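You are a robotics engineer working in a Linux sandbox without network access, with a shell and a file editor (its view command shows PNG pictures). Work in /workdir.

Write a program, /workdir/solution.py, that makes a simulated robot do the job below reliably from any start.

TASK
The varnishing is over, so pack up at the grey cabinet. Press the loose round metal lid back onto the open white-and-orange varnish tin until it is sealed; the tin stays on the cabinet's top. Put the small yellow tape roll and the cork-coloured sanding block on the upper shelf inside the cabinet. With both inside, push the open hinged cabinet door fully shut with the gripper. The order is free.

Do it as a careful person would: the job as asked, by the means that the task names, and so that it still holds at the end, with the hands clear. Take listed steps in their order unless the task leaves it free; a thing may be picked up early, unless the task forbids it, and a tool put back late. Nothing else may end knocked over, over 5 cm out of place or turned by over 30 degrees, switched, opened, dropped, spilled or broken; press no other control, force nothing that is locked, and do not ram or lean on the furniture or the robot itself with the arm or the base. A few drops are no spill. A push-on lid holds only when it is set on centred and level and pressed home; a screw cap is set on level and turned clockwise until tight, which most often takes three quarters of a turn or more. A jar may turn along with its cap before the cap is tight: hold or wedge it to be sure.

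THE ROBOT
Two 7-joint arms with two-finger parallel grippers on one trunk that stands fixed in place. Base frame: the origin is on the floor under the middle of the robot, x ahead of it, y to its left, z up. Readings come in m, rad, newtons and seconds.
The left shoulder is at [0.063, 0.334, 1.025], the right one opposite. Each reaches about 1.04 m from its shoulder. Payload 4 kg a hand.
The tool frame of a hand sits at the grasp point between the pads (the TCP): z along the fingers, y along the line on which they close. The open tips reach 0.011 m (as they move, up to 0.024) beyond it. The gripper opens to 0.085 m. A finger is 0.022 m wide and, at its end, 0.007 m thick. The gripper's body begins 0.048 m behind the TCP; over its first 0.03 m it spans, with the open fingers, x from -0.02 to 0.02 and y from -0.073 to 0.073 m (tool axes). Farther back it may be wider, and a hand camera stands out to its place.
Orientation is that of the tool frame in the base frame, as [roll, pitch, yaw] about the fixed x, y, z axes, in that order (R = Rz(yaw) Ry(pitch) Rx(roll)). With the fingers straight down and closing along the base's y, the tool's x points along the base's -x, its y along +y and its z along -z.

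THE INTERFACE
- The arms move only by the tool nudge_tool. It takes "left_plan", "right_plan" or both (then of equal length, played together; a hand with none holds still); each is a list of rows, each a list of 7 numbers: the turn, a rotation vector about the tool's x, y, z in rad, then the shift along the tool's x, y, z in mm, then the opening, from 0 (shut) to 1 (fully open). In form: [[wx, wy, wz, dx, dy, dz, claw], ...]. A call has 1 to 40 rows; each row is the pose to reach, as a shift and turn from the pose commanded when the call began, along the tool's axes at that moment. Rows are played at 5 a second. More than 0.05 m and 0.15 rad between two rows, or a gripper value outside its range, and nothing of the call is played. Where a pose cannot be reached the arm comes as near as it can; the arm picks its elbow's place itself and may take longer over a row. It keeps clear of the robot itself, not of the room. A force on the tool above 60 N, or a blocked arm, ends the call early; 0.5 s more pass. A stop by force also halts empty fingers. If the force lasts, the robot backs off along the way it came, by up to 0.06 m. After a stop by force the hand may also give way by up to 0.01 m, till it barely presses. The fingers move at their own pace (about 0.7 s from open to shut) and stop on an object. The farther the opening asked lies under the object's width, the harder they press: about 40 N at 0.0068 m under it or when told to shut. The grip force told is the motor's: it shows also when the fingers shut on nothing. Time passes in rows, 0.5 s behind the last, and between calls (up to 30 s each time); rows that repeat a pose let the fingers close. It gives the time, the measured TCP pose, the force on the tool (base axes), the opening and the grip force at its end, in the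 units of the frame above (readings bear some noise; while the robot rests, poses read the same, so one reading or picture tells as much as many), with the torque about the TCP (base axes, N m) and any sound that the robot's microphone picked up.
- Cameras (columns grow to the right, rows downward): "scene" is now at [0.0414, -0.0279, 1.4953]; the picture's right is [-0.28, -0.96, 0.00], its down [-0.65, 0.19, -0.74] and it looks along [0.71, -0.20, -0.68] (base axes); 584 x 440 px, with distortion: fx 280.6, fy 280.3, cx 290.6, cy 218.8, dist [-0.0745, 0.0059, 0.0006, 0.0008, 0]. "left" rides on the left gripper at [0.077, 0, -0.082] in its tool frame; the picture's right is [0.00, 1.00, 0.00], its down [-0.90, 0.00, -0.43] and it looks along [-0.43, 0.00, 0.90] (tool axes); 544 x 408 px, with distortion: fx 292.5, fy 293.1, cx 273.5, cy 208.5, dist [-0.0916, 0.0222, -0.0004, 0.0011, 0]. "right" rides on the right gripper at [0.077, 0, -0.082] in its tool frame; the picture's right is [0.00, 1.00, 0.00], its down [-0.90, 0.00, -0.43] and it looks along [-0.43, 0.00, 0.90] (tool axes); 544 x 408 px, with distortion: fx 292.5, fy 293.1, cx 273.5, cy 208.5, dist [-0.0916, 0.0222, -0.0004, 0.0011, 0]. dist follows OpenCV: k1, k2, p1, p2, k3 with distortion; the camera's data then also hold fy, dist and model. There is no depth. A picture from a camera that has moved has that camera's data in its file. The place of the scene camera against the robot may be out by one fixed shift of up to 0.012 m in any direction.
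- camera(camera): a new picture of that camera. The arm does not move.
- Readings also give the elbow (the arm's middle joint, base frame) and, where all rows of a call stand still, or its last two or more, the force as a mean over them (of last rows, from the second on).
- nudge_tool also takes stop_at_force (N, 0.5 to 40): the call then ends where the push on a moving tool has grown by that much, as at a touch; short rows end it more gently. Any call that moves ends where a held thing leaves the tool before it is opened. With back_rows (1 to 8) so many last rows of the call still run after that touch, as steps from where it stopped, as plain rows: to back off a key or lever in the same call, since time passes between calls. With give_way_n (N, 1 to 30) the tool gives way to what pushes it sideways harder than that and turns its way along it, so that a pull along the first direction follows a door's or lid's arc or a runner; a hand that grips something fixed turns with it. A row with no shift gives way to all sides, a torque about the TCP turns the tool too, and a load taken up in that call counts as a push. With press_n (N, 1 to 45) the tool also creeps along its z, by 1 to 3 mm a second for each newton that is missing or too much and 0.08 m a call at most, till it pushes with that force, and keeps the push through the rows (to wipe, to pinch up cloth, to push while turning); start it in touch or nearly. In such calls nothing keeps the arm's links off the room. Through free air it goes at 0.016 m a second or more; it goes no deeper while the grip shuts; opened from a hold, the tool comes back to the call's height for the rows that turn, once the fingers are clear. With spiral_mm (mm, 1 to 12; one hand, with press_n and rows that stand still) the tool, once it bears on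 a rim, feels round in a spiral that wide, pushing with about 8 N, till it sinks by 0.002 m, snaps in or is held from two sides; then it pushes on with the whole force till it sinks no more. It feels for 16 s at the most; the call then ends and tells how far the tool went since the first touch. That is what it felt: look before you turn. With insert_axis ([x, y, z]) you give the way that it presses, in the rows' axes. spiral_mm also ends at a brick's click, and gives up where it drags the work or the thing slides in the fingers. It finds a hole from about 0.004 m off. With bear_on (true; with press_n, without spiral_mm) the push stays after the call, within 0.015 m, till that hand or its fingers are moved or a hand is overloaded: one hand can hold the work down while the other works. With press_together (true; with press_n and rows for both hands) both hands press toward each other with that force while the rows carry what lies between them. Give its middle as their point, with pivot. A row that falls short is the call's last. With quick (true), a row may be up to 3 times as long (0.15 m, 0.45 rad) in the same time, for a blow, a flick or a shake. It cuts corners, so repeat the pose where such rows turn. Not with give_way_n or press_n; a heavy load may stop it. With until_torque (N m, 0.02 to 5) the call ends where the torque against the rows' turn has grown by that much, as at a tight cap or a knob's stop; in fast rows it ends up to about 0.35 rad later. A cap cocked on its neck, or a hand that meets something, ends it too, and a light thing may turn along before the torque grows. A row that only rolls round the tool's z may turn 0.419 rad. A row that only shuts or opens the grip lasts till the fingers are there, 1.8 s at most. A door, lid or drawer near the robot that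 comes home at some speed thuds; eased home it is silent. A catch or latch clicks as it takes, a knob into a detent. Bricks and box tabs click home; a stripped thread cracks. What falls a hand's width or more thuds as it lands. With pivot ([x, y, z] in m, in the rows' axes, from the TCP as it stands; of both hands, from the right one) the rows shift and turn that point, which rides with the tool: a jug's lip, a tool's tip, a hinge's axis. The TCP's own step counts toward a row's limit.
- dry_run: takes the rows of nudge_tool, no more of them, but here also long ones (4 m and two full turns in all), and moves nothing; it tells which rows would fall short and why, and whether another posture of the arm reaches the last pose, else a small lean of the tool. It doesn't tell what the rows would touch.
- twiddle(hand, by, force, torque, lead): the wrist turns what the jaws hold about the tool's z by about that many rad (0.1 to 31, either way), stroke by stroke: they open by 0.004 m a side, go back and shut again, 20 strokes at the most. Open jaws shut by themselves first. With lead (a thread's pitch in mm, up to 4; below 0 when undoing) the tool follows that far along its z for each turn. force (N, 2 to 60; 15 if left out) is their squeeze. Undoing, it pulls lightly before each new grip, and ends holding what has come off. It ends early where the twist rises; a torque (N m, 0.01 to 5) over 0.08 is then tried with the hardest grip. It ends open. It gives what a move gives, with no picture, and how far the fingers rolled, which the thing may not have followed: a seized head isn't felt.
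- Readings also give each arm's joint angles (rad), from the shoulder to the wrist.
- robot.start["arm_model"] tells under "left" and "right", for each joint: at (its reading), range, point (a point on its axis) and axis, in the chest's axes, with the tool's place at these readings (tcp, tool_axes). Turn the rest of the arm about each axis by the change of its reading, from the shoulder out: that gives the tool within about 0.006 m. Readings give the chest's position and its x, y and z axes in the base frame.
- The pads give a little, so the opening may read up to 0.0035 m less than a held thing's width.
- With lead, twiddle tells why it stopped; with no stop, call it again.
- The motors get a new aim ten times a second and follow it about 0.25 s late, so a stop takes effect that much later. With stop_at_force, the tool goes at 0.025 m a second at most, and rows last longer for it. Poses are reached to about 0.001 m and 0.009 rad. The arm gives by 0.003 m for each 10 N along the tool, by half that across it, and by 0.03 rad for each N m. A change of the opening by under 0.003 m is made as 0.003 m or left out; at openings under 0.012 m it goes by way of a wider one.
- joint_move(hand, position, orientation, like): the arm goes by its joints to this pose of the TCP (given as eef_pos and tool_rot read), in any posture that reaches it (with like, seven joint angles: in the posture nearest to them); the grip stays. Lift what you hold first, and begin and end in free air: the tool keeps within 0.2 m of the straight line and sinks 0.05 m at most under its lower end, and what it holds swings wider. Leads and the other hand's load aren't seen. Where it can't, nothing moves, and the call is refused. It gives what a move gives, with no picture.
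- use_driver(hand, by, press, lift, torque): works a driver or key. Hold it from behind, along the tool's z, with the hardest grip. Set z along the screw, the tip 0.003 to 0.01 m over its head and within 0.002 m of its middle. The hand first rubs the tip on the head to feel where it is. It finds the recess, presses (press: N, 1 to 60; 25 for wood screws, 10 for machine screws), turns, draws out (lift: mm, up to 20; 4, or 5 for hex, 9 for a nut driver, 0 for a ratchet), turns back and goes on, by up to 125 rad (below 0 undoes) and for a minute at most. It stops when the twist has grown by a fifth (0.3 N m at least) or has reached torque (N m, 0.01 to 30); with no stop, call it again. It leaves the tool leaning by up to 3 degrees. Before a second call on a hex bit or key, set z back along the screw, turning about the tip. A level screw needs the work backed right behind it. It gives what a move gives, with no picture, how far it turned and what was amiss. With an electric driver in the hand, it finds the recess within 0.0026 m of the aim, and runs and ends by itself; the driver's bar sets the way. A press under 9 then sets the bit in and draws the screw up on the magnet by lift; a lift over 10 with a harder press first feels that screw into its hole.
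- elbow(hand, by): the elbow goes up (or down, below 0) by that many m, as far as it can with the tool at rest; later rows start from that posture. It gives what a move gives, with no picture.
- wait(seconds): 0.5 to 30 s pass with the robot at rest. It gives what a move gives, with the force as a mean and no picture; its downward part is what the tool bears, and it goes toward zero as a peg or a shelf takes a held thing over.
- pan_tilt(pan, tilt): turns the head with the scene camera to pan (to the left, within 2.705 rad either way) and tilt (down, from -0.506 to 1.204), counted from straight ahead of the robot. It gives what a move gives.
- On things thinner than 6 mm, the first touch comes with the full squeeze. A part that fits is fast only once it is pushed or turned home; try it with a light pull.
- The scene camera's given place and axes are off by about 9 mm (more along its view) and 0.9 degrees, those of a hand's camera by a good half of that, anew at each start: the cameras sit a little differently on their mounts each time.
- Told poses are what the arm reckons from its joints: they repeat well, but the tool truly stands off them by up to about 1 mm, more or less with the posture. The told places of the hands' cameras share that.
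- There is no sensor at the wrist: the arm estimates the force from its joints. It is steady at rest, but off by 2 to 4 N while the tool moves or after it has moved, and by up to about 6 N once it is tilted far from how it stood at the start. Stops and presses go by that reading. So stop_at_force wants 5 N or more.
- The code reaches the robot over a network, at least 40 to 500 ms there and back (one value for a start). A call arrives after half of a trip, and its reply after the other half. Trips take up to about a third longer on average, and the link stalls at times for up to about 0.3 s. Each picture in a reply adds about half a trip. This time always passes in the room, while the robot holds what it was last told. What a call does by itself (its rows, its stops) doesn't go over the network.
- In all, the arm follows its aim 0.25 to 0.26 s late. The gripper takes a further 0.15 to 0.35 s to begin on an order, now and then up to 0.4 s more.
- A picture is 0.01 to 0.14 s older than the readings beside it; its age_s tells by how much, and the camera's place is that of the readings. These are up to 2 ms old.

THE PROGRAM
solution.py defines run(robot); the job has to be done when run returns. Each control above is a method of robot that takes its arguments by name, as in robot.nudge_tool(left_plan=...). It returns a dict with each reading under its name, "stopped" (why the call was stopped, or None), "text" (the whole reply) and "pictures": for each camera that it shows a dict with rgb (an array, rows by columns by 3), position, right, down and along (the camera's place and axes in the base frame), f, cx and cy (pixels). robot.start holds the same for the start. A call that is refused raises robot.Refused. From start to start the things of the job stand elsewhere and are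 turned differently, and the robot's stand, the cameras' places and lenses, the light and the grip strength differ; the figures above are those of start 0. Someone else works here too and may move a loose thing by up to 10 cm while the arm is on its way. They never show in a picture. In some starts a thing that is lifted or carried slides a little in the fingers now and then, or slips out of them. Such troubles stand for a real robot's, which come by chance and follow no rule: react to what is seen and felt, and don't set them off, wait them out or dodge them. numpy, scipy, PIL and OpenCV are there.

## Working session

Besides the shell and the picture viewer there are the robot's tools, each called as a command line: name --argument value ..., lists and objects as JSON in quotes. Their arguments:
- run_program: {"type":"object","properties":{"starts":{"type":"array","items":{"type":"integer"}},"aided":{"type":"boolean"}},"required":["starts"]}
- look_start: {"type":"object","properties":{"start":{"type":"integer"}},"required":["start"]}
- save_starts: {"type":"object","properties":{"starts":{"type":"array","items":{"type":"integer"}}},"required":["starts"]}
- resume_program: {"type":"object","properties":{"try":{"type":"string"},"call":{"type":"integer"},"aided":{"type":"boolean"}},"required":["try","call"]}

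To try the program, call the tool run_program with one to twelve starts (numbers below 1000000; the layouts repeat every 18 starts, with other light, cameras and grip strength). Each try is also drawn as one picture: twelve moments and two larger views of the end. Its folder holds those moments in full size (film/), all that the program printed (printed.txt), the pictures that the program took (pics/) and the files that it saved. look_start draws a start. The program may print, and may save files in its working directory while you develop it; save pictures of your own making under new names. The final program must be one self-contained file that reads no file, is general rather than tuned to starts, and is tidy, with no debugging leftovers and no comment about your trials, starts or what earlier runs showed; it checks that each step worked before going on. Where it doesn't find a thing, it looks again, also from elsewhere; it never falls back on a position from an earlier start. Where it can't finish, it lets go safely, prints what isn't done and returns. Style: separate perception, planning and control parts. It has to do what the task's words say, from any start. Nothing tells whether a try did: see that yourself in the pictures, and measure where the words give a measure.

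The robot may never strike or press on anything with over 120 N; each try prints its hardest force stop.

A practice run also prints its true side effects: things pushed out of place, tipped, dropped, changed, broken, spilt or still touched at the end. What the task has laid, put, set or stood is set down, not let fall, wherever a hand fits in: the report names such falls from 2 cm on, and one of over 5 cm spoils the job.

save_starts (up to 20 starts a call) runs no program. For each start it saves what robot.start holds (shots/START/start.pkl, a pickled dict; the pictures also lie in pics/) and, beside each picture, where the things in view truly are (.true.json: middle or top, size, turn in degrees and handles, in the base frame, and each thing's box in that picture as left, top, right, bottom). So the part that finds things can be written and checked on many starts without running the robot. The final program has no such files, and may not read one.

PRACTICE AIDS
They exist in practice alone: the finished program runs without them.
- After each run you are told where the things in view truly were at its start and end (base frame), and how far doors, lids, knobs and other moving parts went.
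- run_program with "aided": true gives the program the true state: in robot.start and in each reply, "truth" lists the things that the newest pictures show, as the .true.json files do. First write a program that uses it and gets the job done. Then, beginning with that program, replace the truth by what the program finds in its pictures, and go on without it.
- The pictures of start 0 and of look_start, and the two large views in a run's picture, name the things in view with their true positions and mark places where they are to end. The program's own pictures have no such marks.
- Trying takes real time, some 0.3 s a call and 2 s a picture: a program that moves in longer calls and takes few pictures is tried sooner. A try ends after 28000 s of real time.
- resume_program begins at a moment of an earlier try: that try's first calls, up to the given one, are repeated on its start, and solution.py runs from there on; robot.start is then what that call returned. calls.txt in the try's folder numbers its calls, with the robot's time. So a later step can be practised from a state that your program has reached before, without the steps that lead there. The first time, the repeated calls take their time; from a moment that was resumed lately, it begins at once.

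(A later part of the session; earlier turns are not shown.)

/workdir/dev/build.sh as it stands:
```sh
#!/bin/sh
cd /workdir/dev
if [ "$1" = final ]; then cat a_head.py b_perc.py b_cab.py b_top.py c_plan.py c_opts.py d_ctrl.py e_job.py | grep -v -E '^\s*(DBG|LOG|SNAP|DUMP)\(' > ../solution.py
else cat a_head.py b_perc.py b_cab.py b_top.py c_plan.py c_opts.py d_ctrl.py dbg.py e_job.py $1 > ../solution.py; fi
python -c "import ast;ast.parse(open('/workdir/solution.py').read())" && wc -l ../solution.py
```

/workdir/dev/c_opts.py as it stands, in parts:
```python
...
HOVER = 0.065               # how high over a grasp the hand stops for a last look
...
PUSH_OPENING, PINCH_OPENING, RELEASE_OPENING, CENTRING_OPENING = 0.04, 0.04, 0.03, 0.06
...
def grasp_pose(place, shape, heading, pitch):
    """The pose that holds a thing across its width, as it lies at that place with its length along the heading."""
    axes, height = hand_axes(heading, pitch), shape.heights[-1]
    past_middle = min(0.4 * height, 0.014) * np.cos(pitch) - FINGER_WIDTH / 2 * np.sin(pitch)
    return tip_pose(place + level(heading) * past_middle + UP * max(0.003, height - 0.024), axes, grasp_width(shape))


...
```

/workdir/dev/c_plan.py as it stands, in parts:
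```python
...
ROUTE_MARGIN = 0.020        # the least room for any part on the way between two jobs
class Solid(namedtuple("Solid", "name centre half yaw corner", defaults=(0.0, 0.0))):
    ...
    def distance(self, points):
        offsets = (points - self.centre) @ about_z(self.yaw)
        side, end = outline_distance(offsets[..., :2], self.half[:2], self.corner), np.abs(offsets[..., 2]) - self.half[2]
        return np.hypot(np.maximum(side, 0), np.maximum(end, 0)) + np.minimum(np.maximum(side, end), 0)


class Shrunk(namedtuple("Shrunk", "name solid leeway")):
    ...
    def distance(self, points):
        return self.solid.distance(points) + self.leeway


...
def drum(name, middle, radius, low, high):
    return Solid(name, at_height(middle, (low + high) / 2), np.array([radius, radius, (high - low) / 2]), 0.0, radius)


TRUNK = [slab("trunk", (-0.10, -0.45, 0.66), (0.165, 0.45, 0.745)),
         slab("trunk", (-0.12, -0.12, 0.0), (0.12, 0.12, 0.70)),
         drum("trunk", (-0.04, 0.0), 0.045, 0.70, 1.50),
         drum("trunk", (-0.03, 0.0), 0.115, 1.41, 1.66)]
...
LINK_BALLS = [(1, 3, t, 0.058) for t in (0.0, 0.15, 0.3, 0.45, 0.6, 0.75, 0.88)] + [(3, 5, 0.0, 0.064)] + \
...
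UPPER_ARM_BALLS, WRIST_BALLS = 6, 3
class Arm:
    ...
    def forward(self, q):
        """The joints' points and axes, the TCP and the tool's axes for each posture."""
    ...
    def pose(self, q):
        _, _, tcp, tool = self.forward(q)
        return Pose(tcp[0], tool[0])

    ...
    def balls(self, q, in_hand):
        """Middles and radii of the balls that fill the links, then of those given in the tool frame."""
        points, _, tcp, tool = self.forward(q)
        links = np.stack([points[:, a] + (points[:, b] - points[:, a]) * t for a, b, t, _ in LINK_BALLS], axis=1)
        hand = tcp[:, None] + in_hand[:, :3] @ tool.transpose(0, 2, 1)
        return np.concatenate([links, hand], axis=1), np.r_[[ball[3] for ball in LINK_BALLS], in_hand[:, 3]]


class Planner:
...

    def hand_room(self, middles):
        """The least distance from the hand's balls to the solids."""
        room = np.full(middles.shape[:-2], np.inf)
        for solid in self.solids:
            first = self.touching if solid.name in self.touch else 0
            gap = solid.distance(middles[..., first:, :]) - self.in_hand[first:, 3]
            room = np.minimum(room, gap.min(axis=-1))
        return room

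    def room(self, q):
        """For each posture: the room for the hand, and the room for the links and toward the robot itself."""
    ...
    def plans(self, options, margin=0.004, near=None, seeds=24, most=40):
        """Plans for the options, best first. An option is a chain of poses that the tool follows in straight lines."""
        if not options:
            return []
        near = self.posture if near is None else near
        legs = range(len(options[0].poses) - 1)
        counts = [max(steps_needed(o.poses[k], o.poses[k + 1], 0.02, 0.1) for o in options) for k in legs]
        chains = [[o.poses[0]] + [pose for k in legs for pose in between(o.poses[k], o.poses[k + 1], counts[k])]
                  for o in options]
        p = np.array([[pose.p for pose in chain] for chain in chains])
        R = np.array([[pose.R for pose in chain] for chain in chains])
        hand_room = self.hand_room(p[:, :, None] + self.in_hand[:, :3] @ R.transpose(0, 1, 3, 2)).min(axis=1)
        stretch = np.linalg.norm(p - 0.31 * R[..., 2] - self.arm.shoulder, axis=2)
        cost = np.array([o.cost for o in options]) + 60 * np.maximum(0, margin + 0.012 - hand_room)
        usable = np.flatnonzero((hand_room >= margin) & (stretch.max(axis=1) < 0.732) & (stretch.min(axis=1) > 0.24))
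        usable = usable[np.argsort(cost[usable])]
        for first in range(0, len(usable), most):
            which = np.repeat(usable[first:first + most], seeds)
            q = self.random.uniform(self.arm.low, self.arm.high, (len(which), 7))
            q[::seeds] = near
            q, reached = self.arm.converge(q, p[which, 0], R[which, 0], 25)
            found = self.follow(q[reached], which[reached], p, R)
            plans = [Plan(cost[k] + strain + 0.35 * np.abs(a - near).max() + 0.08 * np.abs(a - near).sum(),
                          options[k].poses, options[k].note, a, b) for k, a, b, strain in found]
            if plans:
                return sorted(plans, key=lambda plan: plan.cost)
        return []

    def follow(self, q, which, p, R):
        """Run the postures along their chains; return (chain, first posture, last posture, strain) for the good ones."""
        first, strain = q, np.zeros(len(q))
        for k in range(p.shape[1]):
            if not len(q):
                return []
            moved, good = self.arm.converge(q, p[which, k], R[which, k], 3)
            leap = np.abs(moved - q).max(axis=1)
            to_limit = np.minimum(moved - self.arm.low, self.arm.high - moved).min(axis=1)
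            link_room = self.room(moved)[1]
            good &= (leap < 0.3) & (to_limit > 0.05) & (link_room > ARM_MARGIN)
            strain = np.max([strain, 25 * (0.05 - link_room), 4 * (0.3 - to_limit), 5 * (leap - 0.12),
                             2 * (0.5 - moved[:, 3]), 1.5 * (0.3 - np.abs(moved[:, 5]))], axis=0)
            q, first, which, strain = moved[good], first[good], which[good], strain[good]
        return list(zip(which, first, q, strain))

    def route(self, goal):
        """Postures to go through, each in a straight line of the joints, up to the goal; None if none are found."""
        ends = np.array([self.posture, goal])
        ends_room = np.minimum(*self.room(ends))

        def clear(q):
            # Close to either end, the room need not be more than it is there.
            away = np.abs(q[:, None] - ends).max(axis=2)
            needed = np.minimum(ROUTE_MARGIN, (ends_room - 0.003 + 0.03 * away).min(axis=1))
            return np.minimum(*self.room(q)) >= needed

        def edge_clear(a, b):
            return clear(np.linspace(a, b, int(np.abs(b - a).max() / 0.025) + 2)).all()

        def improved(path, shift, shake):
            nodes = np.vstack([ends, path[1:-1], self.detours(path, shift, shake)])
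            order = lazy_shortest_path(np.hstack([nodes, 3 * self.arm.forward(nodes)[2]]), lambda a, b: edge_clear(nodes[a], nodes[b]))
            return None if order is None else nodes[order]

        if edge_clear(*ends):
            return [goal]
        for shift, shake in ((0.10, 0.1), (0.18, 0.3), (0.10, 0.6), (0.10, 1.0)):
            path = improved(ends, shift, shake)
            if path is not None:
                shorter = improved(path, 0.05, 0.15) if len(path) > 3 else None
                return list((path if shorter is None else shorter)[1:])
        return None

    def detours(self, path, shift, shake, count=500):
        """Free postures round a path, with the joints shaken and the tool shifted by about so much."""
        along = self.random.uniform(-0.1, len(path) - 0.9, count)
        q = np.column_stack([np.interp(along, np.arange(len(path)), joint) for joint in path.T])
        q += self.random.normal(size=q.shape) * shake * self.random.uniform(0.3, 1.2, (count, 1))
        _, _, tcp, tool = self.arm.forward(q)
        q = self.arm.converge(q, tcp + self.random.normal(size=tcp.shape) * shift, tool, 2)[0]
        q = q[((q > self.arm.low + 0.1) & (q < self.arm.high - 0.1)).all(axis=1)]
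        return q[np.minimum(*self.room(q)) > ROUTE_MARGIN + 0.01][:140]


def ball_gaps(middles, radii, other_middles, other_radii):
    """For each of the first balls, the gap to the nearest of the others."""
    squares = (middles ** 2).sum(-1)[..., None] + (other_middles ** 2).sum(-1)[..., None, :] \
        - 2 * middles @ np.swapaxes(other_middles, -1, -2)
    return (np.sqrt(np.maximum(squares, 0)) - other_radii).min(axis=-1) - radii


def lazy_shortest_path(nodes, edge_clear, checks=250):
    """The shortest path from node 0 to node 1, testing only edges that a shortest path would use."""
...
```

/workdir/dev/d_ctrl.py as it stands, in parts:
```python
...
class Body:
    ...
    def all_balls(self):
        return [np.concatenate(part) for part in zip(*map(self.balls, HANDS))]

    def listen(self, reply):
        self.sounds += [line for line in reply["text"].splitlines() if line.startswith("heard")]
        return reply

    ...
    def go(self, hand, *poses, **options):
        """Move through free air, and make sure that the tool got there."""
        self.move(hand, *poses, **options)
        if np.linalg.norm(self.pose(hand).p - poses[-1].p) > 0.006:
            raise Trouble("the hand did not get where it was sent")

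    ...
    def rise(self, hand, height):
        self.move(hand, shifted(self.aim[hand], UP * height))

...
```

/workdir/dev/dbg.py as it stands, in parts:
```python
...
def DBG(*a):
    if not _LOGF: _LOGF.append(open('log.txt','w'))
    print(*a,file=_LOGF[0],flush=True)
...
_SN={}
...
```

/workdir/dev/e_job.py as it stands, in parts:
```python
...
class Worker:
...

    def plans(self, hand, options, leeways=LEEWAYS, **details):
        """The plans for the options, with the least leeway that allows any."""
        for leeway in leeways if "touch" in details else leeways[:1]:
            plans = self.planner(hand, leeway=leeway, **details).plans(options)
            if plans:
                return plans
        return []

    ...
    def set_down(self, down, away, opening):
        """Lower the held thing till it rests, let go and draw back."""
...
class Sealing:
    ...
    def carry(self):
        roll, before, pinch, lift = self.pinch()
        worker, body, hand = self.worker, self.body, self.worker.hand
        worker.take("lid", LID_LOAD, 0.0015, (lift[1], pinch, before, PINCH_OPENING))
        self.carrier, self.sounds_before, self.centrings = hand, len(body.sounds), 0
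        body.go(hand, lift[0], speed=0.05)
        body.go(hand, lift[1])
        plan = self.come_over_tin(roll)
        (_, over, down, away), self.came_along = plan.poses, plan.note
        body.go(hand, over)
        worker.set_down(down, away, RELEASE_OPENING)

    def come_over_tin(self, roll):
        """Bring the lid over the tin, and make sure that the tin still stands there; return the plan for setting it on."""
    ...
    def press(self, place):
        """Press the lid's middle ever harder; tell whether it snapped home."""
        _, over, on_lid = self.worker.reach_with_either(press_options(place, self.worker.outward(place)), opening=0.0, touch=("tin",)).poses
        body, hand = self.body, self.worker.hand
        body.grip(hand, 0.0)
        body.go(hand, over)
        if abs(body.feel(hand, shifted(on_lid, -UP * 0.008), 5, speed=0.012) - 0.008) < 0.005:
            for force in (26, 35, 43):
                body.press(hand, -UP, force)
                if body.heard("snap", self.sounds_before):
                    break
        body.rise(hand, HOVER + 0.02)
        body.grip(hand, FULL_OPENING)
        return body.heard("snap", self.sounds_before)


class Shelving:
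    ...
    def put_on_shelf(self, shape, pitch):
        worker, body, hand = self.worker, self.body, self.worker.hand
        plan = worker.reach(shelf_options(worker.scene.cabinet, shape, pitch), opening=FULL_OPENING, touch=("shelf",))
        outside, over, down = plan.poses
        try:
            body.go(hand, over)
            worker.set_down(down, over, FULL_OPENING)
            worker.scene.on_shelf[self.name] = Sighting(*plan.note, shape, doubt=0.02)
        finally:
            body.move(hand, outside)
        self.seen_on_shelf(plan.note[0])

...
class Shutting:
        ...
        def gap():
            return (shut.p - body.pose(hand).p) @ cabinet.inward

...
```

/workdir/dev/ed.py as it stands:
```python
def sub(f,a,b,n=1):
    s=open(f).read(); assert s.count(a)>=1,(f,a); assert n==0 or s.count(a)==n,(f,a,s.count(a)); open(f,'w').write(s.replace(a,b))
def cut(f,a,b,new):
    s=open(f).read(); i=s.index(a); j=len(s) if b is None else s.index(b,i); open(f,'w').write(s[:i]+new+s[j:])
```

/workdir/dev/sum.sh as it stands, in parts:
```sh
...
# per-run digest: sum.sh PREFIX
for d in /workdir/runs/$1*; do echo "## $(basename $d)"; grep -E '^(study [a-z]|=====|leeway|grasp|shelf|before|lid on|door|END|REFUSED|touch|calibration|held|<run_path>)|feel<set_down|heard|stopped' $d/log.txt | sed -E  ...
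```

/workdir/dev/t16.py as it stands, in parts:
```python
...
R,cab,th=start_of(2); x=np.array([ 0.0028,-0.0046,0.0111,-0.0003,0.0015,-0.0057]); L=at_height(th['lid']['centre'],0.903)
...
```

```bash
cd /workdir/dev && cp e_job.py e_job_015.py && cp c_plan.py c_plan_015.py && python - <<'E'
from ed import *
cut('c_plan.py','    def hand_room(self, middles):','    def plans(self','''    def hand_gaps(self, middles):
        """The least distance from the hand's balls to each solid."""
        firsts = [self.touching if solid.name in self.touch else 0 for solid in self.solids]
        return np.stack([(solid.distance(middles[..., first:, :]) - self.in_hand[first:, 3]).min(axis=-1)
                         for solid, first in zip(self.solids, firsts)], axis=-1)

    def gaps(self, q):
        """For each posture: the hand's gaps to the solids, and the gaps of the links and toward the robot itself."""
        middles, radii = self.arm.balls(q, self.in_hand)
        count = len(LINK_BALLS)
        gaps = [solid.distance(middles[:, 1:count]) - radii[1:count] for solid in self.solids]
        column = drum("column", self.arm.shoulder, 0.06, 0.70, self.arm.shoulder[2])
        far = count - WRIST_BALLS
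        gaps += [solid.distance(middles) - radii for solid in TRUNK]
        gaps.append(column.distance(middles[:, far:]) - radii[far:])
        gaps.append(ball_gaps(middles[:, far:], radii[far:], middles[:, :UPPER_ARM_BALLS], radii[:UPPER_ARM_BALLS]))
        gaps.append(ball_gaps(middles, radii, *self.other) - 0.01)
        return self.hand_gaps(middles[:, count:]), np.column_stack([gap.min(axis=1) for gap in gaps])

''')
sub('c_plan.py','''hand_room = self.hand_room(p[:, :, None] + self.in_hand[:, :3] @ R.transpose(0, 1, 3, 2)).min(axis=1)''',
 '''hand_room = self.hand_gaps(p[:, :, None] + self.in_hand[:, :3] @ R.transpose(0, 1, 3, 2)).min(axis=(1, 2))''')
sub('c_plan.py','link_room = self.room(moved)[1]','link_room = self.gaps(moved)[1].min(axis=1)')
cut('c_plan.py','        ends_room = np.minimum','    def detours(','''        gaps_at_ends = np.hstack(self.gaps(ends))

        def edge_clear(a, b, slope):
            # A gap that is narrow at either end may begin so, but has to widen with the slope.
            q = np.linspace(a, b, int(np.abs(b - a).max() / 0.025) + 2)
            away = np.abs(q[:, None] - ends).max(axis=2, keepdims=True)
            return (np.hstack(self.gaps(q)) >= np.minimum(ROUTE_MARGIN, (gaps_at_ends - 0.003 + slope * away).min(axis=1))).all()

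        def improved(path, shift, shake, slope):
            nodes = np.vstack([ends, path[1:-1], self.detours(path, shift, shake)])
            order = lazy_shortest_path(np.hstack([nodes, 3 * self.arm.forward(nodes)[2]]), lambda a, b: edge_clear(nodes[a], nodes[b], slope))
            return None if order is None else nodes[order]

        if edge_clear(*ends, 0.12):
            return [goal]
        for shift, shake, slope in ((0.10, 0.1, 0.12), (0.18, 0.3, 0.08), (0.10, 0.6, 0.04), (0.10, 1.0, 0.03)):
            path = improved(ends, shift, shake, slope)
            if path is not None:
                shorter = improved(path, 0.05, 0.15, slope) if len(path) > 3 else None
                return list((path if shorter is None else shorter)[1:])
        return None

''')
sub('c_plan.py','return q[np.minimum(*self.room(q)) > ROUTE_MARGIN + 0.01][:140]','return q[np.hstack(self.gaps(q)).min(axis=1) > ROUTE_MARGIN + 0.01][:140]')
sub('c_opts.py','UP * max(0.003, height - 0.024)','UP * max(0.003, height - 0.048 * np.sin(pitch))')
sub('e_job.py','''        body.rise(hand, HOVER + 0.02)
        (self.put_on_shelf''','''        SNAP(worker, self.name + ' gripped')
        body.rise(hand, HOVER + 0.02)
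        SNAP(worker, self.name + ' lifted')
        (self.put_on_shelf''')
sub('e_job.py','''        outside, over, down = plan.poses
''','''        outside, over, down = plan.poses
        SNAP(worker, self.name + ' outside')
''')
sub('e_job.py','''        body.go(hand, lift[0], speed=0.05)
        body.go(hand, lift[1])
''','''        SNAP(worker, 'lid gripped')
        body.go(hand, lift[0], speed=0.05)
        body.go(hand, lift[1])
        SNAP(worker, 'lid lifted')
''')
sub('e_job.py','''        body.go(hand, over)
        worker.set_down(down, away, RELEASE_OPENING)
''','''        body.go(hand, over)
        SNAP(worker, 'lid over')
        worker.set_down(down, away, RELEASE_OPENING)
''')
cut('dbg.py','_SN={}','_DN=[0]','''_SN=[]
def SNAP(w,name):
    c=w.scene.cabinet; r=w.body.listen(w.body.robot.camera(camera=w.hand)); pose=w.body.pose(w.hand)
    tr=[t for t in r.get('truth',[]) if {'tape':'tape','block':'block','lid':'lid'}[name.split()[0]] in t['name']]
    t=w.held.thing
    _SN.append(dict(name=name,picture=r['pictures'][w.hand],balls=w.body.all_balls(),error=w.camera_errors[w.hand],cab=(*c.origin[:2],c.yaw,c.door),pose=tuple(pose),truth=tr,thing=(t.place,t.yaw,tuple(t.shape)),grasp=tuple(w.held.way_back[1])))
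    pickle.dump(_SN,open('snaps.pkl','wb'))
    DBG('held',name,[(pose.R.T@(np.array(x['centre'])-pose.p)*1000).round(1) for x in tr if 'centre' in x])
''')
E
grep -n "room" c_plan.py e_job.py t2*.py; ./build.sh; cat ../runs/015_start43/log.txt | grep -n "block" | head
```

```text
c_plan.py:9:ARM_MARGIN = 0.015          # the least room for the links; the hand may come closer
c_plan.py:10:ROUTE_MARGIN = 0.020        # the least room for any part on the way between two jobs
c_plan.py:71:    """The room that a thing takes, with what is in doubt about its place."""
c_plan.py:187:        hand_room = self.hand_gaps(p[:, :, None] + self.in_hand[:, :3] @ R.transpose(0, 1, 3, 2)).min(axis=(1, 2))
c_plan.py:189:        cost = np.array([o.cost for o in options]) + 60 * np.maximum(0, margin + 0.012 - hand_room)
c_plan.py:190:        usable = np.flatnonzero((hand_room >= margin) & (stretch.max(axis=1) < 0.732) & (stretch.min(axis=1) > 0.24))
c_plan.py:213:            link_room = self.gaps(moved)[1].min(axis=1)
c_plan.py:214:            good &= (leap < 0.3) & (to_limit > 0.05) & (link_room > ARM_MARGIN)
c_plan.py:215:            strain = np.max([strain, 25 * (0.05 - link_room), 4 * (0.3 - to_limit), 5 * (leap - 0.12),
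1948 ../solution.py
2:start tin(0.647 0.102 96 s0.95 d19) lid(0.456 0.191 58 s0.89 d16) block(0.395 0.299 -149 s0.96 d16) tape(0.729 0.344 -153 s0.87 d21)
16:study None None tin(0.656 0.098 -158 s0.93 d5) lid(0.464 0.190 -146 s0.90 d4) block(0.403 0.300 -150 s0.92 d5) tape(0.729 0.344 -153 s0.87 d21)
17:study None None tin(0.656 0.098 -158 s0.93 d5) lid(0.464 0.189 -148 s0.90 d3) block(0.404 0.298 -149 s0.94 d3) tape(0.729 0.344 -153 s0.87 d21)
18:study None None tin(0.657 0.099 62 s0.90 d2) lid(0.464 0.189 52 s0.96 d3) block(0.404 0.298 -149 s0.94 d3) tape(0.729 0.344 -153 s0.87 d21)
19:study None None tin(0.657 0.099 62 s0.90 d2) lid(0.464 0.189 52 s0.96 d3) block(0.404 0.298 -149 s0.94 d3) tape(0.729 0.344 -153 s0.87 d21)
20:study None None tin(0.657 0.099 62 s0.90 d2) lid(0.464 0.189 52 s0.96 d3) block(0.404 0.298 -149 s0.94 d3) tape(0.729 0.344 -153 s0.87 d21)
21:study None None tin(0.657 0.099 62 s0.90 d2) lid(0.464 0.189 52 s0.96 d3) block(0.404 0.298 -149 s0.94 d3) tape(0.729 0.344 -153 s0.87 d21)
24:study tape (array([0.7363, 0.3412, 0.9   ]), np.float64(0.89), np.float64(0.002)) tin(0.657 0.099 62 s0.90 d2) lid(0.464 0.189 52 s0.96 d3) block(0.404 0.298 -149 s0.94 d3) tape(0.736 0.341 69 s0.89 d2)
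28:study tape (array([0.7363, 0.341 , 0.9   ]), np.float64(0.89), np.float64(0.0021)) tin(0.657 0.099 62 s0.90 d2) lid(0.464 0.189 52 s0.96 d3) block(0.404 0.298 -149 s0.94 d3) tape(0.736 0.341 -159 s0.89 d2)
42:study None None tin(0.657 0.099 62 s0.90 d2) lid(0.462 0.190 97 s0.96 d3) block(0.401 0.297 -149 s0.97 d2) tape(0.736 0.341 -159 s0.89 d2)
```

run_program --starts '[48,49,50,51,52,53,43,47,42,38]' --aided true

```text
start 48: the program ran to its end; ended at 366 s after 157 calls; force stops 0; side effects: none; picture: runs/021_start48/film.png
truly, at the start (base frame, m): wood varnish tin middle [0.721, 0.067, 0.958], turned -125.0 degrees; insulating tape middle [0.674, 0.35, 0.909], turned 60.0 degrees; top grey cabinet shelf top [0.626, 0.343, 0.482], turned -45.0 degrees; sanding block middle [0.337, 0.428, 0.915], turned -87.0 degrees; right grey cabinet door middle [0.598, -0.209, 0.47], turned to 100.0 degrees (shut 0.0, open 105.0); lid middle [0.456, 0.265, 0.902], turned -45.0 degrees; dustpan middle [0.555, 0.534, 0.932], turned -45.0 degrees
truly, at the end (base frame, m): wood varnish tin middle [0.721, 0.068, 0.958], turned -125.0 degrees; insulating tape middle [0.638, 0.158, 0.491], turned 71.0 degrees; right grey cabinet door middle [0.588, 0.058, 0.47], turned to -0.0 degrees (shut 0.0, open 105.0)
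truly, parts that move: right grey cabinet door turns from 0 (shut) to 105 (open) degrees: 100 at the start, -0 to 100 on the way, -0 at the end; left grey cabinet door turns from 0 (shut) to 105 (open) degrees: 0 at the start, 0 to 0 on the way, 0 at the end
Done: the tape on the upper shelf.
Done: the block on the upper shelf.
Done: the door shut.
Done: the lid pressed onto the tin.

start 49: the program ran to its end; ended at 481 s after 168 calls; force stops 0; side effects: none; picture: runs/021_start49/film.png
truly, at the start (base frame, m): wood varnish tin middle [0.728, -0.038, 0.958], turned 6.0 degrees; insulating tape middle [0.772, 0.225, 0.909], turned 95.0 degrees; sanding block middle [0.316, 0.271, 0.915], turned 10.0 degrees; right grey cabinet door middle [0.598, -0.351, 0.47], turned to 100.0 degrees (shut 0.0, open 105.0); lid middle [0.514, 0.104, 0.902], turned -45.0 degrees
truly, at the end (base frame, m): wood varnish tin middle [0.729, -0.038, 0.958], turned 6.0 degrees; right grey cabinet door middle [0.588, -0.083, 0.47], turned to -0.0 degrees (shut 0.0, open 105.0)
truly, parts that move: right grey cabinet door turns from 0 (shut) to 105 (open) degrees: 100 at the start, -0 to 100 on the way, -0 at the end; left grey cabinet door turns from 0 (shut) to 105 (open) degrees: 0 at the start, 0 to 0 on the way, 0 at the end
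Done: the tape on the upper shelf.
Done: the block on the upper shelf.
Done: the door shut.
Done: the lid pressed onto the tin.

start 50: the program ran to its end; ended at 502 s after 210 calls; force stops 0; side effects: none; picture: runs/021_start50/film.png
truly, at the start (base frame, m): wood varnish tin middle [0.684, 0.068, 0.958], turned 54.0 degrees; insulating tape middle [0.732, 0.212, 0.909], turned 132.0 degrees; sanding block middle [0.394, 0.231, 0.915], turned -150.0 degrees; right grey cabinet door middle [0.669, -0.35, 0.47], turned to 100.0 degrees (shut 0.0, open 105.0); lid middle [0.524, 0.127, 0.902], turned -45.0 degrees; dustpan middle [0.623, 0.395, 0.932], turned -45.0 degrees
truly, at the end (base frame, m): wood varnish tin middle [0.685, 0.069, 0.958], turned 55.0 degrees; insulating tape middle [0.683, 0.045, 0.491], turned -151.0 degrees; sanding block middle [0.807, -0.016, 0.497], turned 15.0 degrees; right grey cabinet door middle [0.659, -0.083, 0.47], turned to -0.0 degrees (shut 0.0, open 105.0)
truly, parts that move: right grey cabinet door turns from 0 (shut) to 105 (open) degrees: 100 at the start, -0 to 100 on the way, -0 at the end; left grey cabinet door turns from 0 (shut) to 105 (open) degrees: 0 at the start, 0 to 0 on the way, 0 at the end; light switch rocker turns from -7 (shut) to 7 (open) degrees: 7 at the start, 7 to 7 on the way, 7 at the end
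To get the block on the upper shelf: the block was not found.
To get the block on the upper shelf: it no longer lay where it was seen.
Done: the tape on the upper shelf.
Done: the block on the upper shelf.
Done: the door shut.
Done: the lid pressed onto the tin.

start 51: the program ran to its end; ended at 460 s after 169 calls; force stops 0; side effects: none; picture: runs/021_start51/film.png
truly, at the start (base frame, m): wood varnish tin middle [0.926, -0.004, 0.958], turned -140.0 degrees; insulating tape middle [0.637, 0.244, 0.909], turned 178.0 degrees; sanding block middle [0.499, 0.341, 0.915], turned 25.0 degrees; right grey cabinet door middle [0.739, -0.28, 0.47], turned to 100.0 degrees (shut 0.0, open 105.0); lid middle [0.664, 0.128, 0.902], turned -45.0 degrees
truly, at the end (base frame, m): wood varnish tin middle [0.926, -0.003, 0.958], turned -139.0 degrees; insulating tape middle [0.779, 0.087, 0.491], turned -173.0 degrees; top grey cabinet shelf top [0.767, 0.272, 0.482], turned -45.0 degrees; sanding block middle [0.866, 0.003, 0.497], turned 0.0 degrees; right grey cabinet door middle [0.729, -0.013, 0.47], turned to -0.0 degrees (shut 0.0, open 105.0)
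truly, parts that move: right grey cabinet door turns from 0 (shut) to 105 (open) degrees: 100 at the start, -0 to 100 on the way, -0 at the end; left grey cabinet door turns from 0 (shut) to 105 (open) degrees: 0 at the start, 0 to 0 on the way, 0 at the end
Done: the tape on the upper shelf.
Done: the block on the upper shelf.
Done: the door shut.
Done: the lid pressed onto the tin.

start 52: the program ran to its end; ended at 563 s after 231 calls; force stops 0; side effects: insulating tape d54 tipped; insulating tape d54 on the floor; picture: runs/021_start52/film.png
truly, at the start (base frame, m): wood varnish tin middle [0.759, -0.036, 0.958], turned 22.0 degrees; insulating tape middle [0.71, 0.294, 0.909], turned -40.0 degrees; top grey cabinet shelf top [0.626, 0.272, 0.482], turned -45.0 degrees; sanding block middle [0.381, 0.411, 0.915], turned -33.0 degrees; right grey cabinet door middle [0.598, -0.28, 0.47], turned to 100.0 degrees (shut 0.0, open 105.0); lid middle [0.462, 0.188, 0.902], turned -45.0 degrees
truly, at the end (base frame, m): wood varnish tin middle [0.759, -0.036, 0.958], turned 22.0 degrees; insulating tape middle [0.271, -0.136, 0.009], turned -27.0 degrees; top grey cabinet shelf top [0.626, 0.272, 0.482], turned -45.0 degrees; sanding block middle [0.638, 0.089, 0.497], turned 45.0 degrees; right grey cabinet door middle [0.598, -0.28, 0.47], turned to 100.0 degrees (shut 0.0, open 105.0)
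truly, parts that move: right grey cabinet door turns from 0 (shut) to 105 (open) degrees: 100 at the start, 100 to 100 on the way, 100 at the end; left grey cabinet door turns from 0 (shut) to 105 (open) degrees: 0 at the start, 0 to 0 on the way, 0 at the end
To get the tape on the upper shelf: it slipped out of the fingers.
To get the tape on the upper shelf: the tape was not found on the top.
To get the tape on the upper shelf: the tape was not found on the top.
To get the tape on the upper shelf: the tape was not found on the top.
Not done: the tape on the upper shelf.
Done: the block on the upper shelf.
Not done: the door shut.
Done: the lid pressed onto the tin.

start 53: the program ran to its end; ended at 477 s after 196 calls; force stops 0; side effects: none; picture: runs/021_start53/film.png
truly, at the start (base frame, m): wood varnish tin middle [0.653, 0.214, 0.958], turned -164.0 degrees; insulating tape middle [0.625, 0.505, 0.909], turned 173.0 degrees; top grey cabinet shelf top [0.626, 0.414, 0.482], turned -45.0 degrees; sanding block middle [0.276, 0.495, 0.915], turned -39.0 degrees; right grey cabinet door middle [0.598, -0.139, 0.47], turned to 100.0 degrees (shut 0.0, open 105.0); lid middle [0.397, 0.395, 0.902], turned -45.0 degrees; dustpan middle [0.496, 0.664, 0.932], turned -45.0 degrees
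truly, at the end (base frame, m): wood varnish tin middle [0.653, 0.214, 0.958], turned -164.0 degrees; insulating tape middle [0.692, 0.169, 0.491], turned 120.0 degrees; top grey cabinet shelf top [0.626, 0.414, 0.482], turned -45.0 degrees; sanding block middle [0.634, 0.281, 0.497], turned -120.0 degrees; right grey cabinet door middle [0.588, 0.129, 0.47], turned to -0.0 degrees (shut 0.0, open 105.0)
truly, parts that move: right grey cabinet door turns from 0 (shut) to 105 (open) degrees: 100 at the start, -0 to 100 on the way, -0 at the end; left grey cabinet door turns from 0 (shut) to 105 (open) degrees: 0 at the start, 0 to 0 on the way, 0 at the end
Done: the tape on the upper shelf.
Done: the block on the upper shelf.
Done: the door shut.
Done: the lid pressed onto the tin.

start 43: the program ran to its end; ended at 429 s after 159 calls; force stops 0; side effects: none; picture: runs/021_start43/film.png
truly, at the start (base frame, m): wood varnish tin middle [0.655, 0.098, 0.958], turned 43.0 degrees; insulating tape middle [0.735, 0.339, 0.909], turned 50.0 degrees; top grey cabinet shelf top [0.626, 0.272, 0.482], turned -45.0 degrees; sanding block middle [0.402, 0.296, 0.915], turned 31.0 degrees; right grey cabinet door middle [0.598, -0.28, 0.47], turned to 100.0 degrees (shut 0.0, open 105.0); lid middle [0.463, 0.187, 0.902], turned -45.0 degrees
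truly, at the end (base frame, m): wood varnish tin middle [0.657, 0.098, 0.958], turned 44.0 degrees; insulating tape middle [0.696, 0.033, 0.491], turned 30.0 degrees; top grey cabinet shelf top [0.626, 0.272, 0.482], turned -45.0 degrees; right grey cabinet door middle [0.588, -0.013, 0.47], turned to -0.0 degrees (shut 0.0, open 105.0)
truly, parts that move: right grey cabinet door turns from 0 (shut) to 105 (open) degrees: 100 at the start, -0 to 100 on the way, -0 at the end; left grey cabinet door turns from 0 (shut) to 105 (open) degrees: 0 at the start, 0 to 0 on the way, 0 at the end
Done: the tape on the upper shelf.
Done: the block on the upper shelf.
Done: the door shut.
Done: the lid pressed onto the tin.

start 47: the program ran to its end; ended at 599 s after 224 calls; force stops 0; side effects: sanding block tipped; sanding block on the floor; picture: runs/021_start47/film.png
truly, at the start (base frame, m): wood varnish tin middle [0.817, -0.021, 0.958], turned 43.0 degrees; insulating tape middle [0.779, 0.113, 0.909], turned -14.0 degrees; sanding block middle [0.412, 0.371, 0.915], turned 154.0 degrees; right grey cabinet door middle [0.739, -0.28, 0.47], turned to 100.0 degrees (shut 0.0, open 105.0); lid middle [0.588, 0.204, 0.902], turned -45.0 degrees; dustpan middle [0.687, 0.472, 0.932], turned -45.0 degrees
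truly, at the end (base frame, m): wood varnish tin middle [0.818, -0.021, 0.958], turned 43.0 degrees; insulating tape middle [0.868, 0.005, 0.491], turned -15.0 degrees; top grey cabinet shelf top [0.767, 0.272, 0.482], turned -45.0 degrees; sanding block middle [0.292, 0.62, 0.015], turned 141.0 degrees; right grey cabinet door middle [0.739, -0.28, 0.47], turned to 100.0 degrees (shut 0.0, open 105.0)
truly, parts that move: right grey cabinet door turns from 0 (shut) to 105 (open) degrees: 100 at the start, 100 to 100 on the way, 100 at the end; left grey cabinet door turns from 0 (shut) to 105 (open) degrees: 0 at the start, 0 to 0 on the way, 0 at the end
To get the tape on the upper shelf: the fingers missed it.
To get the tape on the upper shelf: it no longer lay where it was seen.
To get the block on the upper shelf: it slipped out of the fingers.
To get the block on the upper shelf: the block was not found on the top.
To get the block on the upper shelf: the block was not found on the top.
To get the block on the upper shelf: the block was not found on the top.
Done: the tape on the upper shelf.
Not done: the block on the upper shelf.
Not done: the door shut.
Done: the lid pressed onto the tin.

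start 42: the program ran to its end; ended at 367 s after 158 calls; force stops 0; side effects: none; picture: runs/021_start42/film.png
truly, at the start (base frame, m): wood varnish tin middle [0.781, -0.01, 0.958], turned -7.0 degrees; insulating tape middle [0.803, 0.153, 0.909], turned 176.0 degrees; top grey cabinet shelf top [0.885, 0.0, 0.482], turned -90.0 degrees; sanding block middle [0.768, 0.325, 0.915], turned 34.0 degrees; right grey cabinet door middle [0.475, -0.371, 0.47], turned to 100.0 degrees (shut 0.0, open 105.0); lid middle [0.71, 0.129, 0.902], turned -90.0 degrees
truly, at the end (base frame, m): wood varnish tin middle [0.781, -0.01, 0.958], turned -7.0 degrees; insulating tape middle [0.8, -0.259, 0.491], turned 146.0 degrees; sanding block middle [0.767, -0.142, 0.497], turned -15.0 degrees; right grey cabinet door middle [0.657, -0.175, 0.47], turned to -0.0 degrees (shut 0.0, open 105.0)
truly, parts that move: right grey cabinet door turns from 0 (shut) to 105 (open) degrees: 100 at the start, -0 to 100 on the way, -0 at the end; left grey cabinet door turns from 0 (shut) to 105 (open) degrees: 0 at the start, 0 to 0 on the way, 0 at the end
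Done: the tape on the upper shelf.
Done: the block on the upper shelf.
Done: the door shut.
Done: the lid pressed onto the tin.

start 38: the program ran to its end; ended at 486 s after 179 calls; force stops 0; side effects: none; picture: runs/021_start38/film.png
truly, at the start (base frame, m): wood varnish tin middle [0.653, 0.077, 0.958], turned 8.0 degrees; insulating tape middle [0.57, 0.219, 0.909], turned 132.0 degrees; sanding block middle [0.398, 0.34, 0.915], turned -43.0 degrees; right grey cabinet door middle [0.598, -0.28, 0.47], turned to 100.0 degrees (shut 0.0, open 105.0); lid middle [0.44, 0.211, 0.902], turned -45.0 degrees; dustpan middle [0.539, 0.479, 0.932], turned -45.0 degrees
truly, at the end (base frame, m): wood varnish tin middle [0.653, 0.077, 0.958], turned 8.0 degrees; insulating tape middle [0.724, 0.002, 0.491], turned 111.0 degrees; sanding block middle [0.449, 0.275, 0.915], turned -43.0 degrees; right grey cabinet door middle [0.598, -0.28, 0.47], turned to 100.0 degrees (shut 0.0, open 105.0)
truly, parts that move: right grey cabinet door turns from 0 (shut) to 105 (open) degrees: 100 at the start, 100 to 100 on the way, 100 at the end; left grey cabinet door turns from 0 (shut) to 105 (open) degrees: 0 at the start, 0 to 0 on the way, 0 at the end
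To get the block on the upper shelf: no way to reach it.
To get the block on the upper shelf: it no longer lay where it was seen.
To get the block on the upper shelf: no way to reach it.
To get the block on the upper shelf: no way to reach it.
Done: the tape on the upper shelf.
Not done: the block on the upper shelf.
Not done: the door shut.
Done: the lid pressed onto the tin.
```

```bash
cd /workdir/dev && for s in 48 49 50 51 52 53 43 47 42 38; do echo "## $s"; grep -E '^(held|grasp|leeway)|feel<set_down' ../runs/021_start$s/log.txt | sed -E 's/array//g;s/  +/ /g' | cut -c1-150; done
```

```text
## 48
leeway 0.015
grasp tape left [30. 40. 50. 60.] True
held tape gripped [([-3.7, -0.1, 15.1])]
held tape lifted [([-3.3, 0.5, 15.5])]
held tape outside [([-3.8, 0.8, 15.6])]
 . l 131.1 feel<set_down<put_on_shelf [0.632 0.1552 0.5061] err [ 0.6 -0.3 1.9] 0.003 F [-4.4, -1.5, 2.2] w 0.0607 36.5 
leeway 0.0
grasp block right [30. 40. 50.] True
held block gripped [([-2.9, -0.4, 10.1])]
held block lifted [([-2.5, -0.5, 10. ])]
held block outside [([-2.6, -0.7, 10.1])]
 . r 192.5 feel<set_down<put_on_shelf [0.7196 0.0725 0.5131] err [0.9 0.4 8.9] 0.005 F [0.9, -1.3, -0.3] w 0.0621 37.0 stopped in row 12 (right hand):
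 . r 193.7 feel<set_down<put_on_shelf [0.7206 0.0734 0.5126] err [1.9 1.3 8.4] 0.005 F [0.6, -0.4, 9.1] w 0.0621 36.7 
held lid gripped [([-1.2, 0. , 59.8])]
held lid lifted [([-1.5, 0.2, 59.5])]
held lid over [([-1.6, -0.3, 59.3])]
 . r 307.9 feel<set_down<carry [0.6427 0.0462 1.0186] err [-0.5 0. 0.6] 0.004 F [2.3, -2.9, 3.1] w 0.0037 32.4 
## 49
leeway 0.015
grasp tape right [30. 40. 50. 60.] True
held tape gripped [([-4.5, 0.1, 15.8])]
held tape lifted [([-5.4, -0.1, 16. ])]
held tape outside [([-5.3, -0.2, 16.1])]
 . r 114.5 feel<set_down<put_on_shelf [ 0.7401 -0.048 0.5057] err [0.4 0.6 2.5] 0.002 F [-2.1, 1.6, 3.5] w 0.0616 34.9 
leeway 0.0
grasp block left [30. 40. 50. 60.] True
held block gripped [([-1.4, 0. , 10.7])]
held block lifted [([-1.7, -0.2, 11. ])]
held block outside [([-1. , 0.6, 11. ])]
 . l 260.4 feel<set_down<put_on_shelf [0.6601 0.0376 0.5058] err [ 0.8 -0. 1.6] 0.003 F [2.7, -0.9, 1.7] w 0.062 34.0 
held lid gripped [([-1.3, -0.1, 60. ])]
held lid lifted [([-1.6, -0.3, 61. ])]
held lid over [([-1. , 0.4, 60.8])]
 . l 419.8 feel<set_down<carry [ 0.6502 -0.0602 1.0186] err [ 0.1 -0.1 0.6] 0.004 F [2.3, -0.4, 1.2] w 0.0035 29.8 
## 50
leeway 0.015
grasp tape left [30. 40. 50. 60.] True
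held tape gripped [([-0.8, -0.5, 16.7])]
held tape lifted [([-0.8, 0.6, 16.9])]
held tape outside [([-2.3, 0. , 16.9])]
 . l 127.0 feel<set_down<put_on_shelf [0.6787 0.0404 0.5068] err [ 0.6 -0.3 2.4] 0.002 F [1.4, -1.0, 4.3] w 0.06 22.2 
held lid gripped [([-0.2, 0.3, 60. ])]
held lid lifted [([-0.5, -0.3, 59.8])]
held lid over [([-0.8, 0.8, 60.2])]
 . r 249.7 feel<set_down<carry [0.6276 0.0117 1.0187] err [-0.5 0.3 0.7] 0.004 F [0.4, -1.9, 0.4] w 0.0036 18.8 
leeway 0.0
grasp block left [30. 40.] True
leeway 0.0
grasp block left [30. 40.] True
held block gripped [([ 4.5, -0.3, 18.2])]
held block lifted [([ 1.2, -0.2, 20.9])]
held block outside [([-9.6, 0.5, 29.7])]
 . l 415.7 feel<set_down<put_on_shelf [ 0.7893 -0.0196 0.5218] err [ 2.7 -2.5 18.6] 0.011 F [2.8, 2.3, -0.2] w 0.062 24.0 stopped in row 11 (left hand
 . l 417.1 feel<set_down<put_on_shelf [ 0.7901 -0.021 0.5219] err [ 3.5 -3.9 18.7] 0.01 F [2.5, 2.6, -0.8] w 0.062 23.3 stopped in row 4 (left hand): 
## 51
leeway 0.0
grasp tape right [30. 40. 50. 60.] True
held tape gripped [([-3.2, 0.5, 16.9])]
held tape lifted [([-3.2, -0.2, 17.2])]
held tape outside [([-5.2, 0.1, 16.5])]
 . r 105.4 feel<set_down<put_on_shelf [0.7741 0.0833 0.5073] err [ 0.8 -0.2 3.1] 0.006 F [-0.8, -2.4, 5.6] w 0.0612 33.3 
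leeway 0.0
grasp block left [30. 40. 50. 60. 70. 80. 90.] False
held block gripped [([0.1, 0.1, 8.1])]
held block lifted [([-1. , -0.2, 8.4])]
 . l 192.3 feel<set_down<put_on_top [0.5723 0.25 0.923 ] err [ 0. -0.1 2. ] 0.002 F [1.7, 0.6, 0.3] w 0.062 36.0 stopped in row 17 (left hand): force;
leeway 0.0
grasp block left [30. 40.] True
held block gripped [([-1.9, 0.7, 11.8])]
held block lifted [([-1.1, -0.4, 11.6])]
held block outside [([-1.9, -0. , 11.8])]
 . l 244.4 feel<set_down<put_on_shelf [0.8584 0.0034 0.5047] err [ 0.2 -0.3 1.5] 0.002 F [1.3, 2.1, 2.7] w 0.062 35.8 
held lid gripped [([ 0.3, 0.6, 60.5])]
held lid lifted [([ 0.5, 0.7, 60. ])]
held lid over [([ 2. , 0.2, 60.2])]
 . r 392.9 feel<set_down<carry [ 0.8449 -0.0026 1.0191] err [ 0.1 -0.2 1.1] 0.003 F [0.2, -2.3, 2.5] w 0.0036 30.9 
## 52
leeway 0.015
grasp tape left [30. 40. 50. 60. 70. 80. 90.] False
held tape gripped [([ 0.6, -0.7, 15.3])]
held tape lifted [([ 0.9, -0.3, 16. ])]
 . l 121.0 feel<set_down<put_on_top [0.5711 0.1062 0.9239] err [ 0.6 -0.1 1.9] 0.002 F [-0.3, -0.4, 1.3] w 0.0607 43.2 
leeway 0.0
grasp tape left [30. 40. 50. 60.] True
held tape gripped [([-2.4, -0.6, 16.5])]
held tape lifted [([-2.8, -0.6, 16.6])]
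leeway 0.0
grasp block left [30. 40. 50. 60.] True
held block gripped [([-1.2, -0.6, 10.8])]
held block lifted [([-1.1, -0.4, 11.2])]
held block outside [([-1. , 0.7, 11.1])]
 . l 322.7 feel<set_down<put_on_shelf [0.6353 0.0853 0.5067] err [ 0.6 -0.1 2.3] 0.002 F [0.8, 1.2, 2.0] w 0.0619 43.7 
held lid gripped [([-0.8, 0.2, 61.6])]
held lid lifted [([-0.4, -0.1, 61.4])]
held lid over [([-0.7, -0.2, 62.3])]
 . r 400.6 feel<set_down<carry [ 0.6765 -0.037 1.0186] err [ 0.5 -0.5 0.6] 0.005 F [1.2, 2.8, 3.9] w 0.0036 38.8 
## 53
leeway 0.0
grasp tape left [30. 40. 50. 60.] True
held tape gripped [([-1.4, 0. , 15.5])]
held tape lifted [([-1.3, 0.2, 15.8])]
held tape outside [([-4.7, 0.3, 17.2])]
 . l 135.3 feel<set_down<put_on_shelf [0.6897 0.1659 0.5099] err [ 0.2 -0.4 5.5] 0.003 F [0.8, -0.1, -0.5] w 0.0598 35.4 stopped in row 12 (left hand)
leeway 0.015
grasp block left [30. 40. 50. 60. 70. 80. 90.] False
held block gripped [([-0.3, 0.1, 9.6])]
held block lifted [([-1.2, 0.5, 12.5])]
 . l 220.6 feel<set_down<put_on_top [0.4901 0.335 0.9403] err [ 0.1 -0.3 18.3] 0.005 F [-0.5, 1.5, 3.0] w 0.0619 37.2 stopped in row 14 (left hand): f
 . l 222.0 feel<set_down<put_on_top [0.4906 0.3349 0.9381] err [ 0.6 -0.4 16.1] 0.007 F [-0.9, 0.4, 1.1] w 0.0619 36.4 stopped in row 4 (left hand): f
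leeway 0.0
grasp block left [30. 40. 50. 60.] True
held block gripped [([-1.8, -0.1, 10.2])]
held block lifted [([-2.2, -0.2, 10.4])]
held block outside [([-3.5, 0.5, 12.2])]
 . l 278.7 feel<set_down<put_on_shelf [0.6313 0.2767 0.513 ] err [-0.2 0.3 8.8] 0.002 F [1.7, -0.4, 1.0] w 0.0619 36.4 stopped in row 12 (left hand): 
 . l 280.1 feel<set_down<put_on_shelf [0.632 0.2767 0.5132] err [0.5 0.3 9. ] 0.004 F [3.2, -0.9, 2.6] w 0.0619 36.8 stopped in row 3 (left hand): for
held lid gripped [([ 0.8, -0.4, 61.5])]
held lid lifted [([ 1.1, 0.1, 62.2])]
held lid over [([ 1.1, -0.1, 62.7])]
 . r 420.9 feel<set_down<carry [0.5825 0.1718 1.0188] err [ 0. -0.4 0.8] 0.003 F [1.4, -0.9, 5.9] w 0.0035 32.8 
## 43
leeway 0.015
grasp tape left [30. 40. 50. 60.] True
held tape gripped [([-2.9, 0.3, 15.1])]
held tape lifted [([-2.5, -0. , 14.9])]
held tape outside [([-1.8, 0.8, 15.1])]
 . l 147.1 feel<set_down<put_on_shelf [0.6922 0.0289 0.5067] err [ 0.9 -0.8 2.3] 0.005 F [-3.2, -0.2, 3.1] w 0.0601 23.0 
leeway 0.0
grasp block right [30. 40. 50. 60.] True
held block gripped [([-7.7, -1. , 13.3])]
held block lifted [([-8.4, -0.7, 13.6])]
held block outside [([-20.8, -1.3, 26.4])]
 . r 228.7 feel<set_down<put_on_shelf [0.608 0.1136 0.5287] err [ 0.5 0.1 24. ] 0.002 F [1.6, -1.4, 0.4] w 0.0619 24.4 stopped in row 9 (right hand): 
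 . r 230.4 feel<set_down<put_on_shelf [0.6102 0.1166 0.5287] err [ 2.7 3.1 24. ] 0.018 F [0.6, -2.8, -0.5] w 0.0619 24.5 stopped in row 4 (right hand)
held lid gripped [([ 0.5, 0.4, 59.1])]
held lid lifted [([-0.1, 1.4, 59.3])]
held lid over [([ 0.2, 0.3, 59.9])]
 . r 364.8 feel<set_down<carry [0.5768 0.0778 1.0195] err [-0.4 -0.1 1.5] 0.007 F [-0.6, -2.0, 0.9] w 0.0036 20.7 
## 47
leeway 0.0
grasp tape right [30. 40. 50. 60.] True
leeway 0.0
grasp tape right [30. 40. 50. 60.] True
leeway 0.0
grasp tape right [30. 40. 50. 60.] True
held tape gripped [([-4.1, -0.1, 15.3])]
held tape lifted [([-5.1, -0. , 15.4])]
held tape outside [([-5.3, 0.9, 19.2])]
 . r 155.6 feel<set_down<put_on_shelf [ 0.8585 -0.0002 0.5092] err [3.1 1.2 6. ] 0.013 F [1.3, -1.4, -0.9] w 0.06 19.1 stopped in row 12 (right hand):
leeway 0.015
grasp block left [30. 40. 50. 60.] True
held block gripped [([-1.4, 0. , 10.6])]
held block lifted [([-2.2, 0.2, 10.1])]
held lid gripped [([-0.3, 0.1, 59.5])]
held lid lifted [([-0.5, -0.3, 59.2])]
held lid over [([-0.8, 0.4, 59.2])]
 . r 411.5 feel<set_down<carry [ 0.7399 -0.0422 1.0186] err [ 0.4 -0.3 0.6] 0.003 F [1.9, -1.3, 0.9] w 0.0036 17.8 
## 42
leeway 0.0
grasp tape right [30. 40. 50. 60.] True
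held tape gripped [([-5.1, -0.8, 14.5])]
held tape lifted [([-4.7, -1. , 15.1])]
held tape outside [([-5.3, -1.2, 15.5])]
 . r 89.5 feel<set_down<put_on_shelf [ 0.7921 -0.2558 0.5052] err [ 1.2 -0.3 2. ] 0.004 F [0.5, -1.9, 1.9] w 0.0617 42.9 
leeway 0.015
grasp block left [30. 40. 50.] True
held block gripped [([-2.7, -0.3, 10.3])]
held block lifted [([-2.5, -0.7, 10.3])]
held block outside [([-3.7, -0.9, 12.6])]
 . l 179.7 feel<set_down<put_on_shelf [ 0.7592 -0.1382 0.5173] err [ 0.1 0.4 13.1] 0.002 F [-2.7, 0.6, -0.4] w 0.062 44.2 stopped in row 10 (left hand
 . l 181.1 feel<set_down<put_on_shelf [ 0.762 -0.1413 0.5135] err [ 2.9 -2.7 9.3] 0.003 F [-0.7, 1.3, 7.7] w 0.062 43.9 
held lid gripped [([-0.4, -0.7, 59.4])]
held lid lifted [([-0.6, -0.8, 61.5])]
held lid over [([-0.3, -0.1, 60.4])]
 . r 310.0 feel<set_down<carry [0.7033 0.0103 1.0184] err [ 0.2 -0.3 0.4] 0.004 F [-3.0, -1.4, -1.3] w 0.0037 38.9 
## 38
leeway 0.0
grasp tape right [30. 40. 50. 60.] True
held tape gripped [([-2.8, 0.1, 16.7])]
held tape lifted [([-2.9, 0.6, 16.8])]
held tape outside [([-2.9, 0.1, 16.9])]
 . r 98.9 feel<set_down<put_on_shelf [ 0.7173 -0.0018 0.5066] err [1.4 0.5 2.4] 0.002 F [-1.7, 1.4, 3.4] w 0.0612 43.3 
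leeway 0.0
grasp block left [30. 40. 50. 60.] True
held block gripped [([-1.3, -0.4, 10.6])]
held block lifted [([-1.8, -0.3, 10.4])]
 . l 209.6 feel<set_down<empty_hand [0.3953 0.342 0.9247] err [ 0.2 -0.5 2.3] 0.004 F [-0.6, 1.6, 0.2] w 0.0621 43.5 stopped in row 17 (left hand): fo
held lid gripped [([-1.8, 0.6, 60.9])]
held lid lifted [([-1.4, 0.2, 61.1])]
held lid over [([-0.9, 0.3, 61.2])]
 . r 277.7 feel<set_down<carry [0.5736 0.0558 1.0185] err [0.1 0.8 0.5] 0.008 F [-0.8, 1.9, 2.3] w 0.0036 39.3 
leeway 0.0
grasp block left [30. 40. 50. 60.] True
leeway 0.0
grasp block left [30. 40. 50. 60.] True
held block gripped [([-1.9, -0.3, 10.8])]
held block lifted [([-1.9, 0.2, 10.7])]
 . l 408.4 feel<set_down<empty_hand [0.4464 0.278 0.9252] err [ 0.5 -0.1 2.8] 0.004 F [0.0, 1.0, 0.5] w 0.0621 43.2 stopped in row 17 (left hand): for
leeway 0.0
grasp block left [30. 40. 50. 60.] True
held block gripped [([-1.9, -0.2, 9.7])]
held block lifted [([-1. , -0.1, 10.5])]
 . l 475.9 feel<set_down<empty_hand [0.4475 0.2775 0.9247] err [ 1. -0.5 2.3] 0.005 F [-0.3, 1.2, -0.9] w 0.0621 43.4 stopped in row 17 (left hand): f
```

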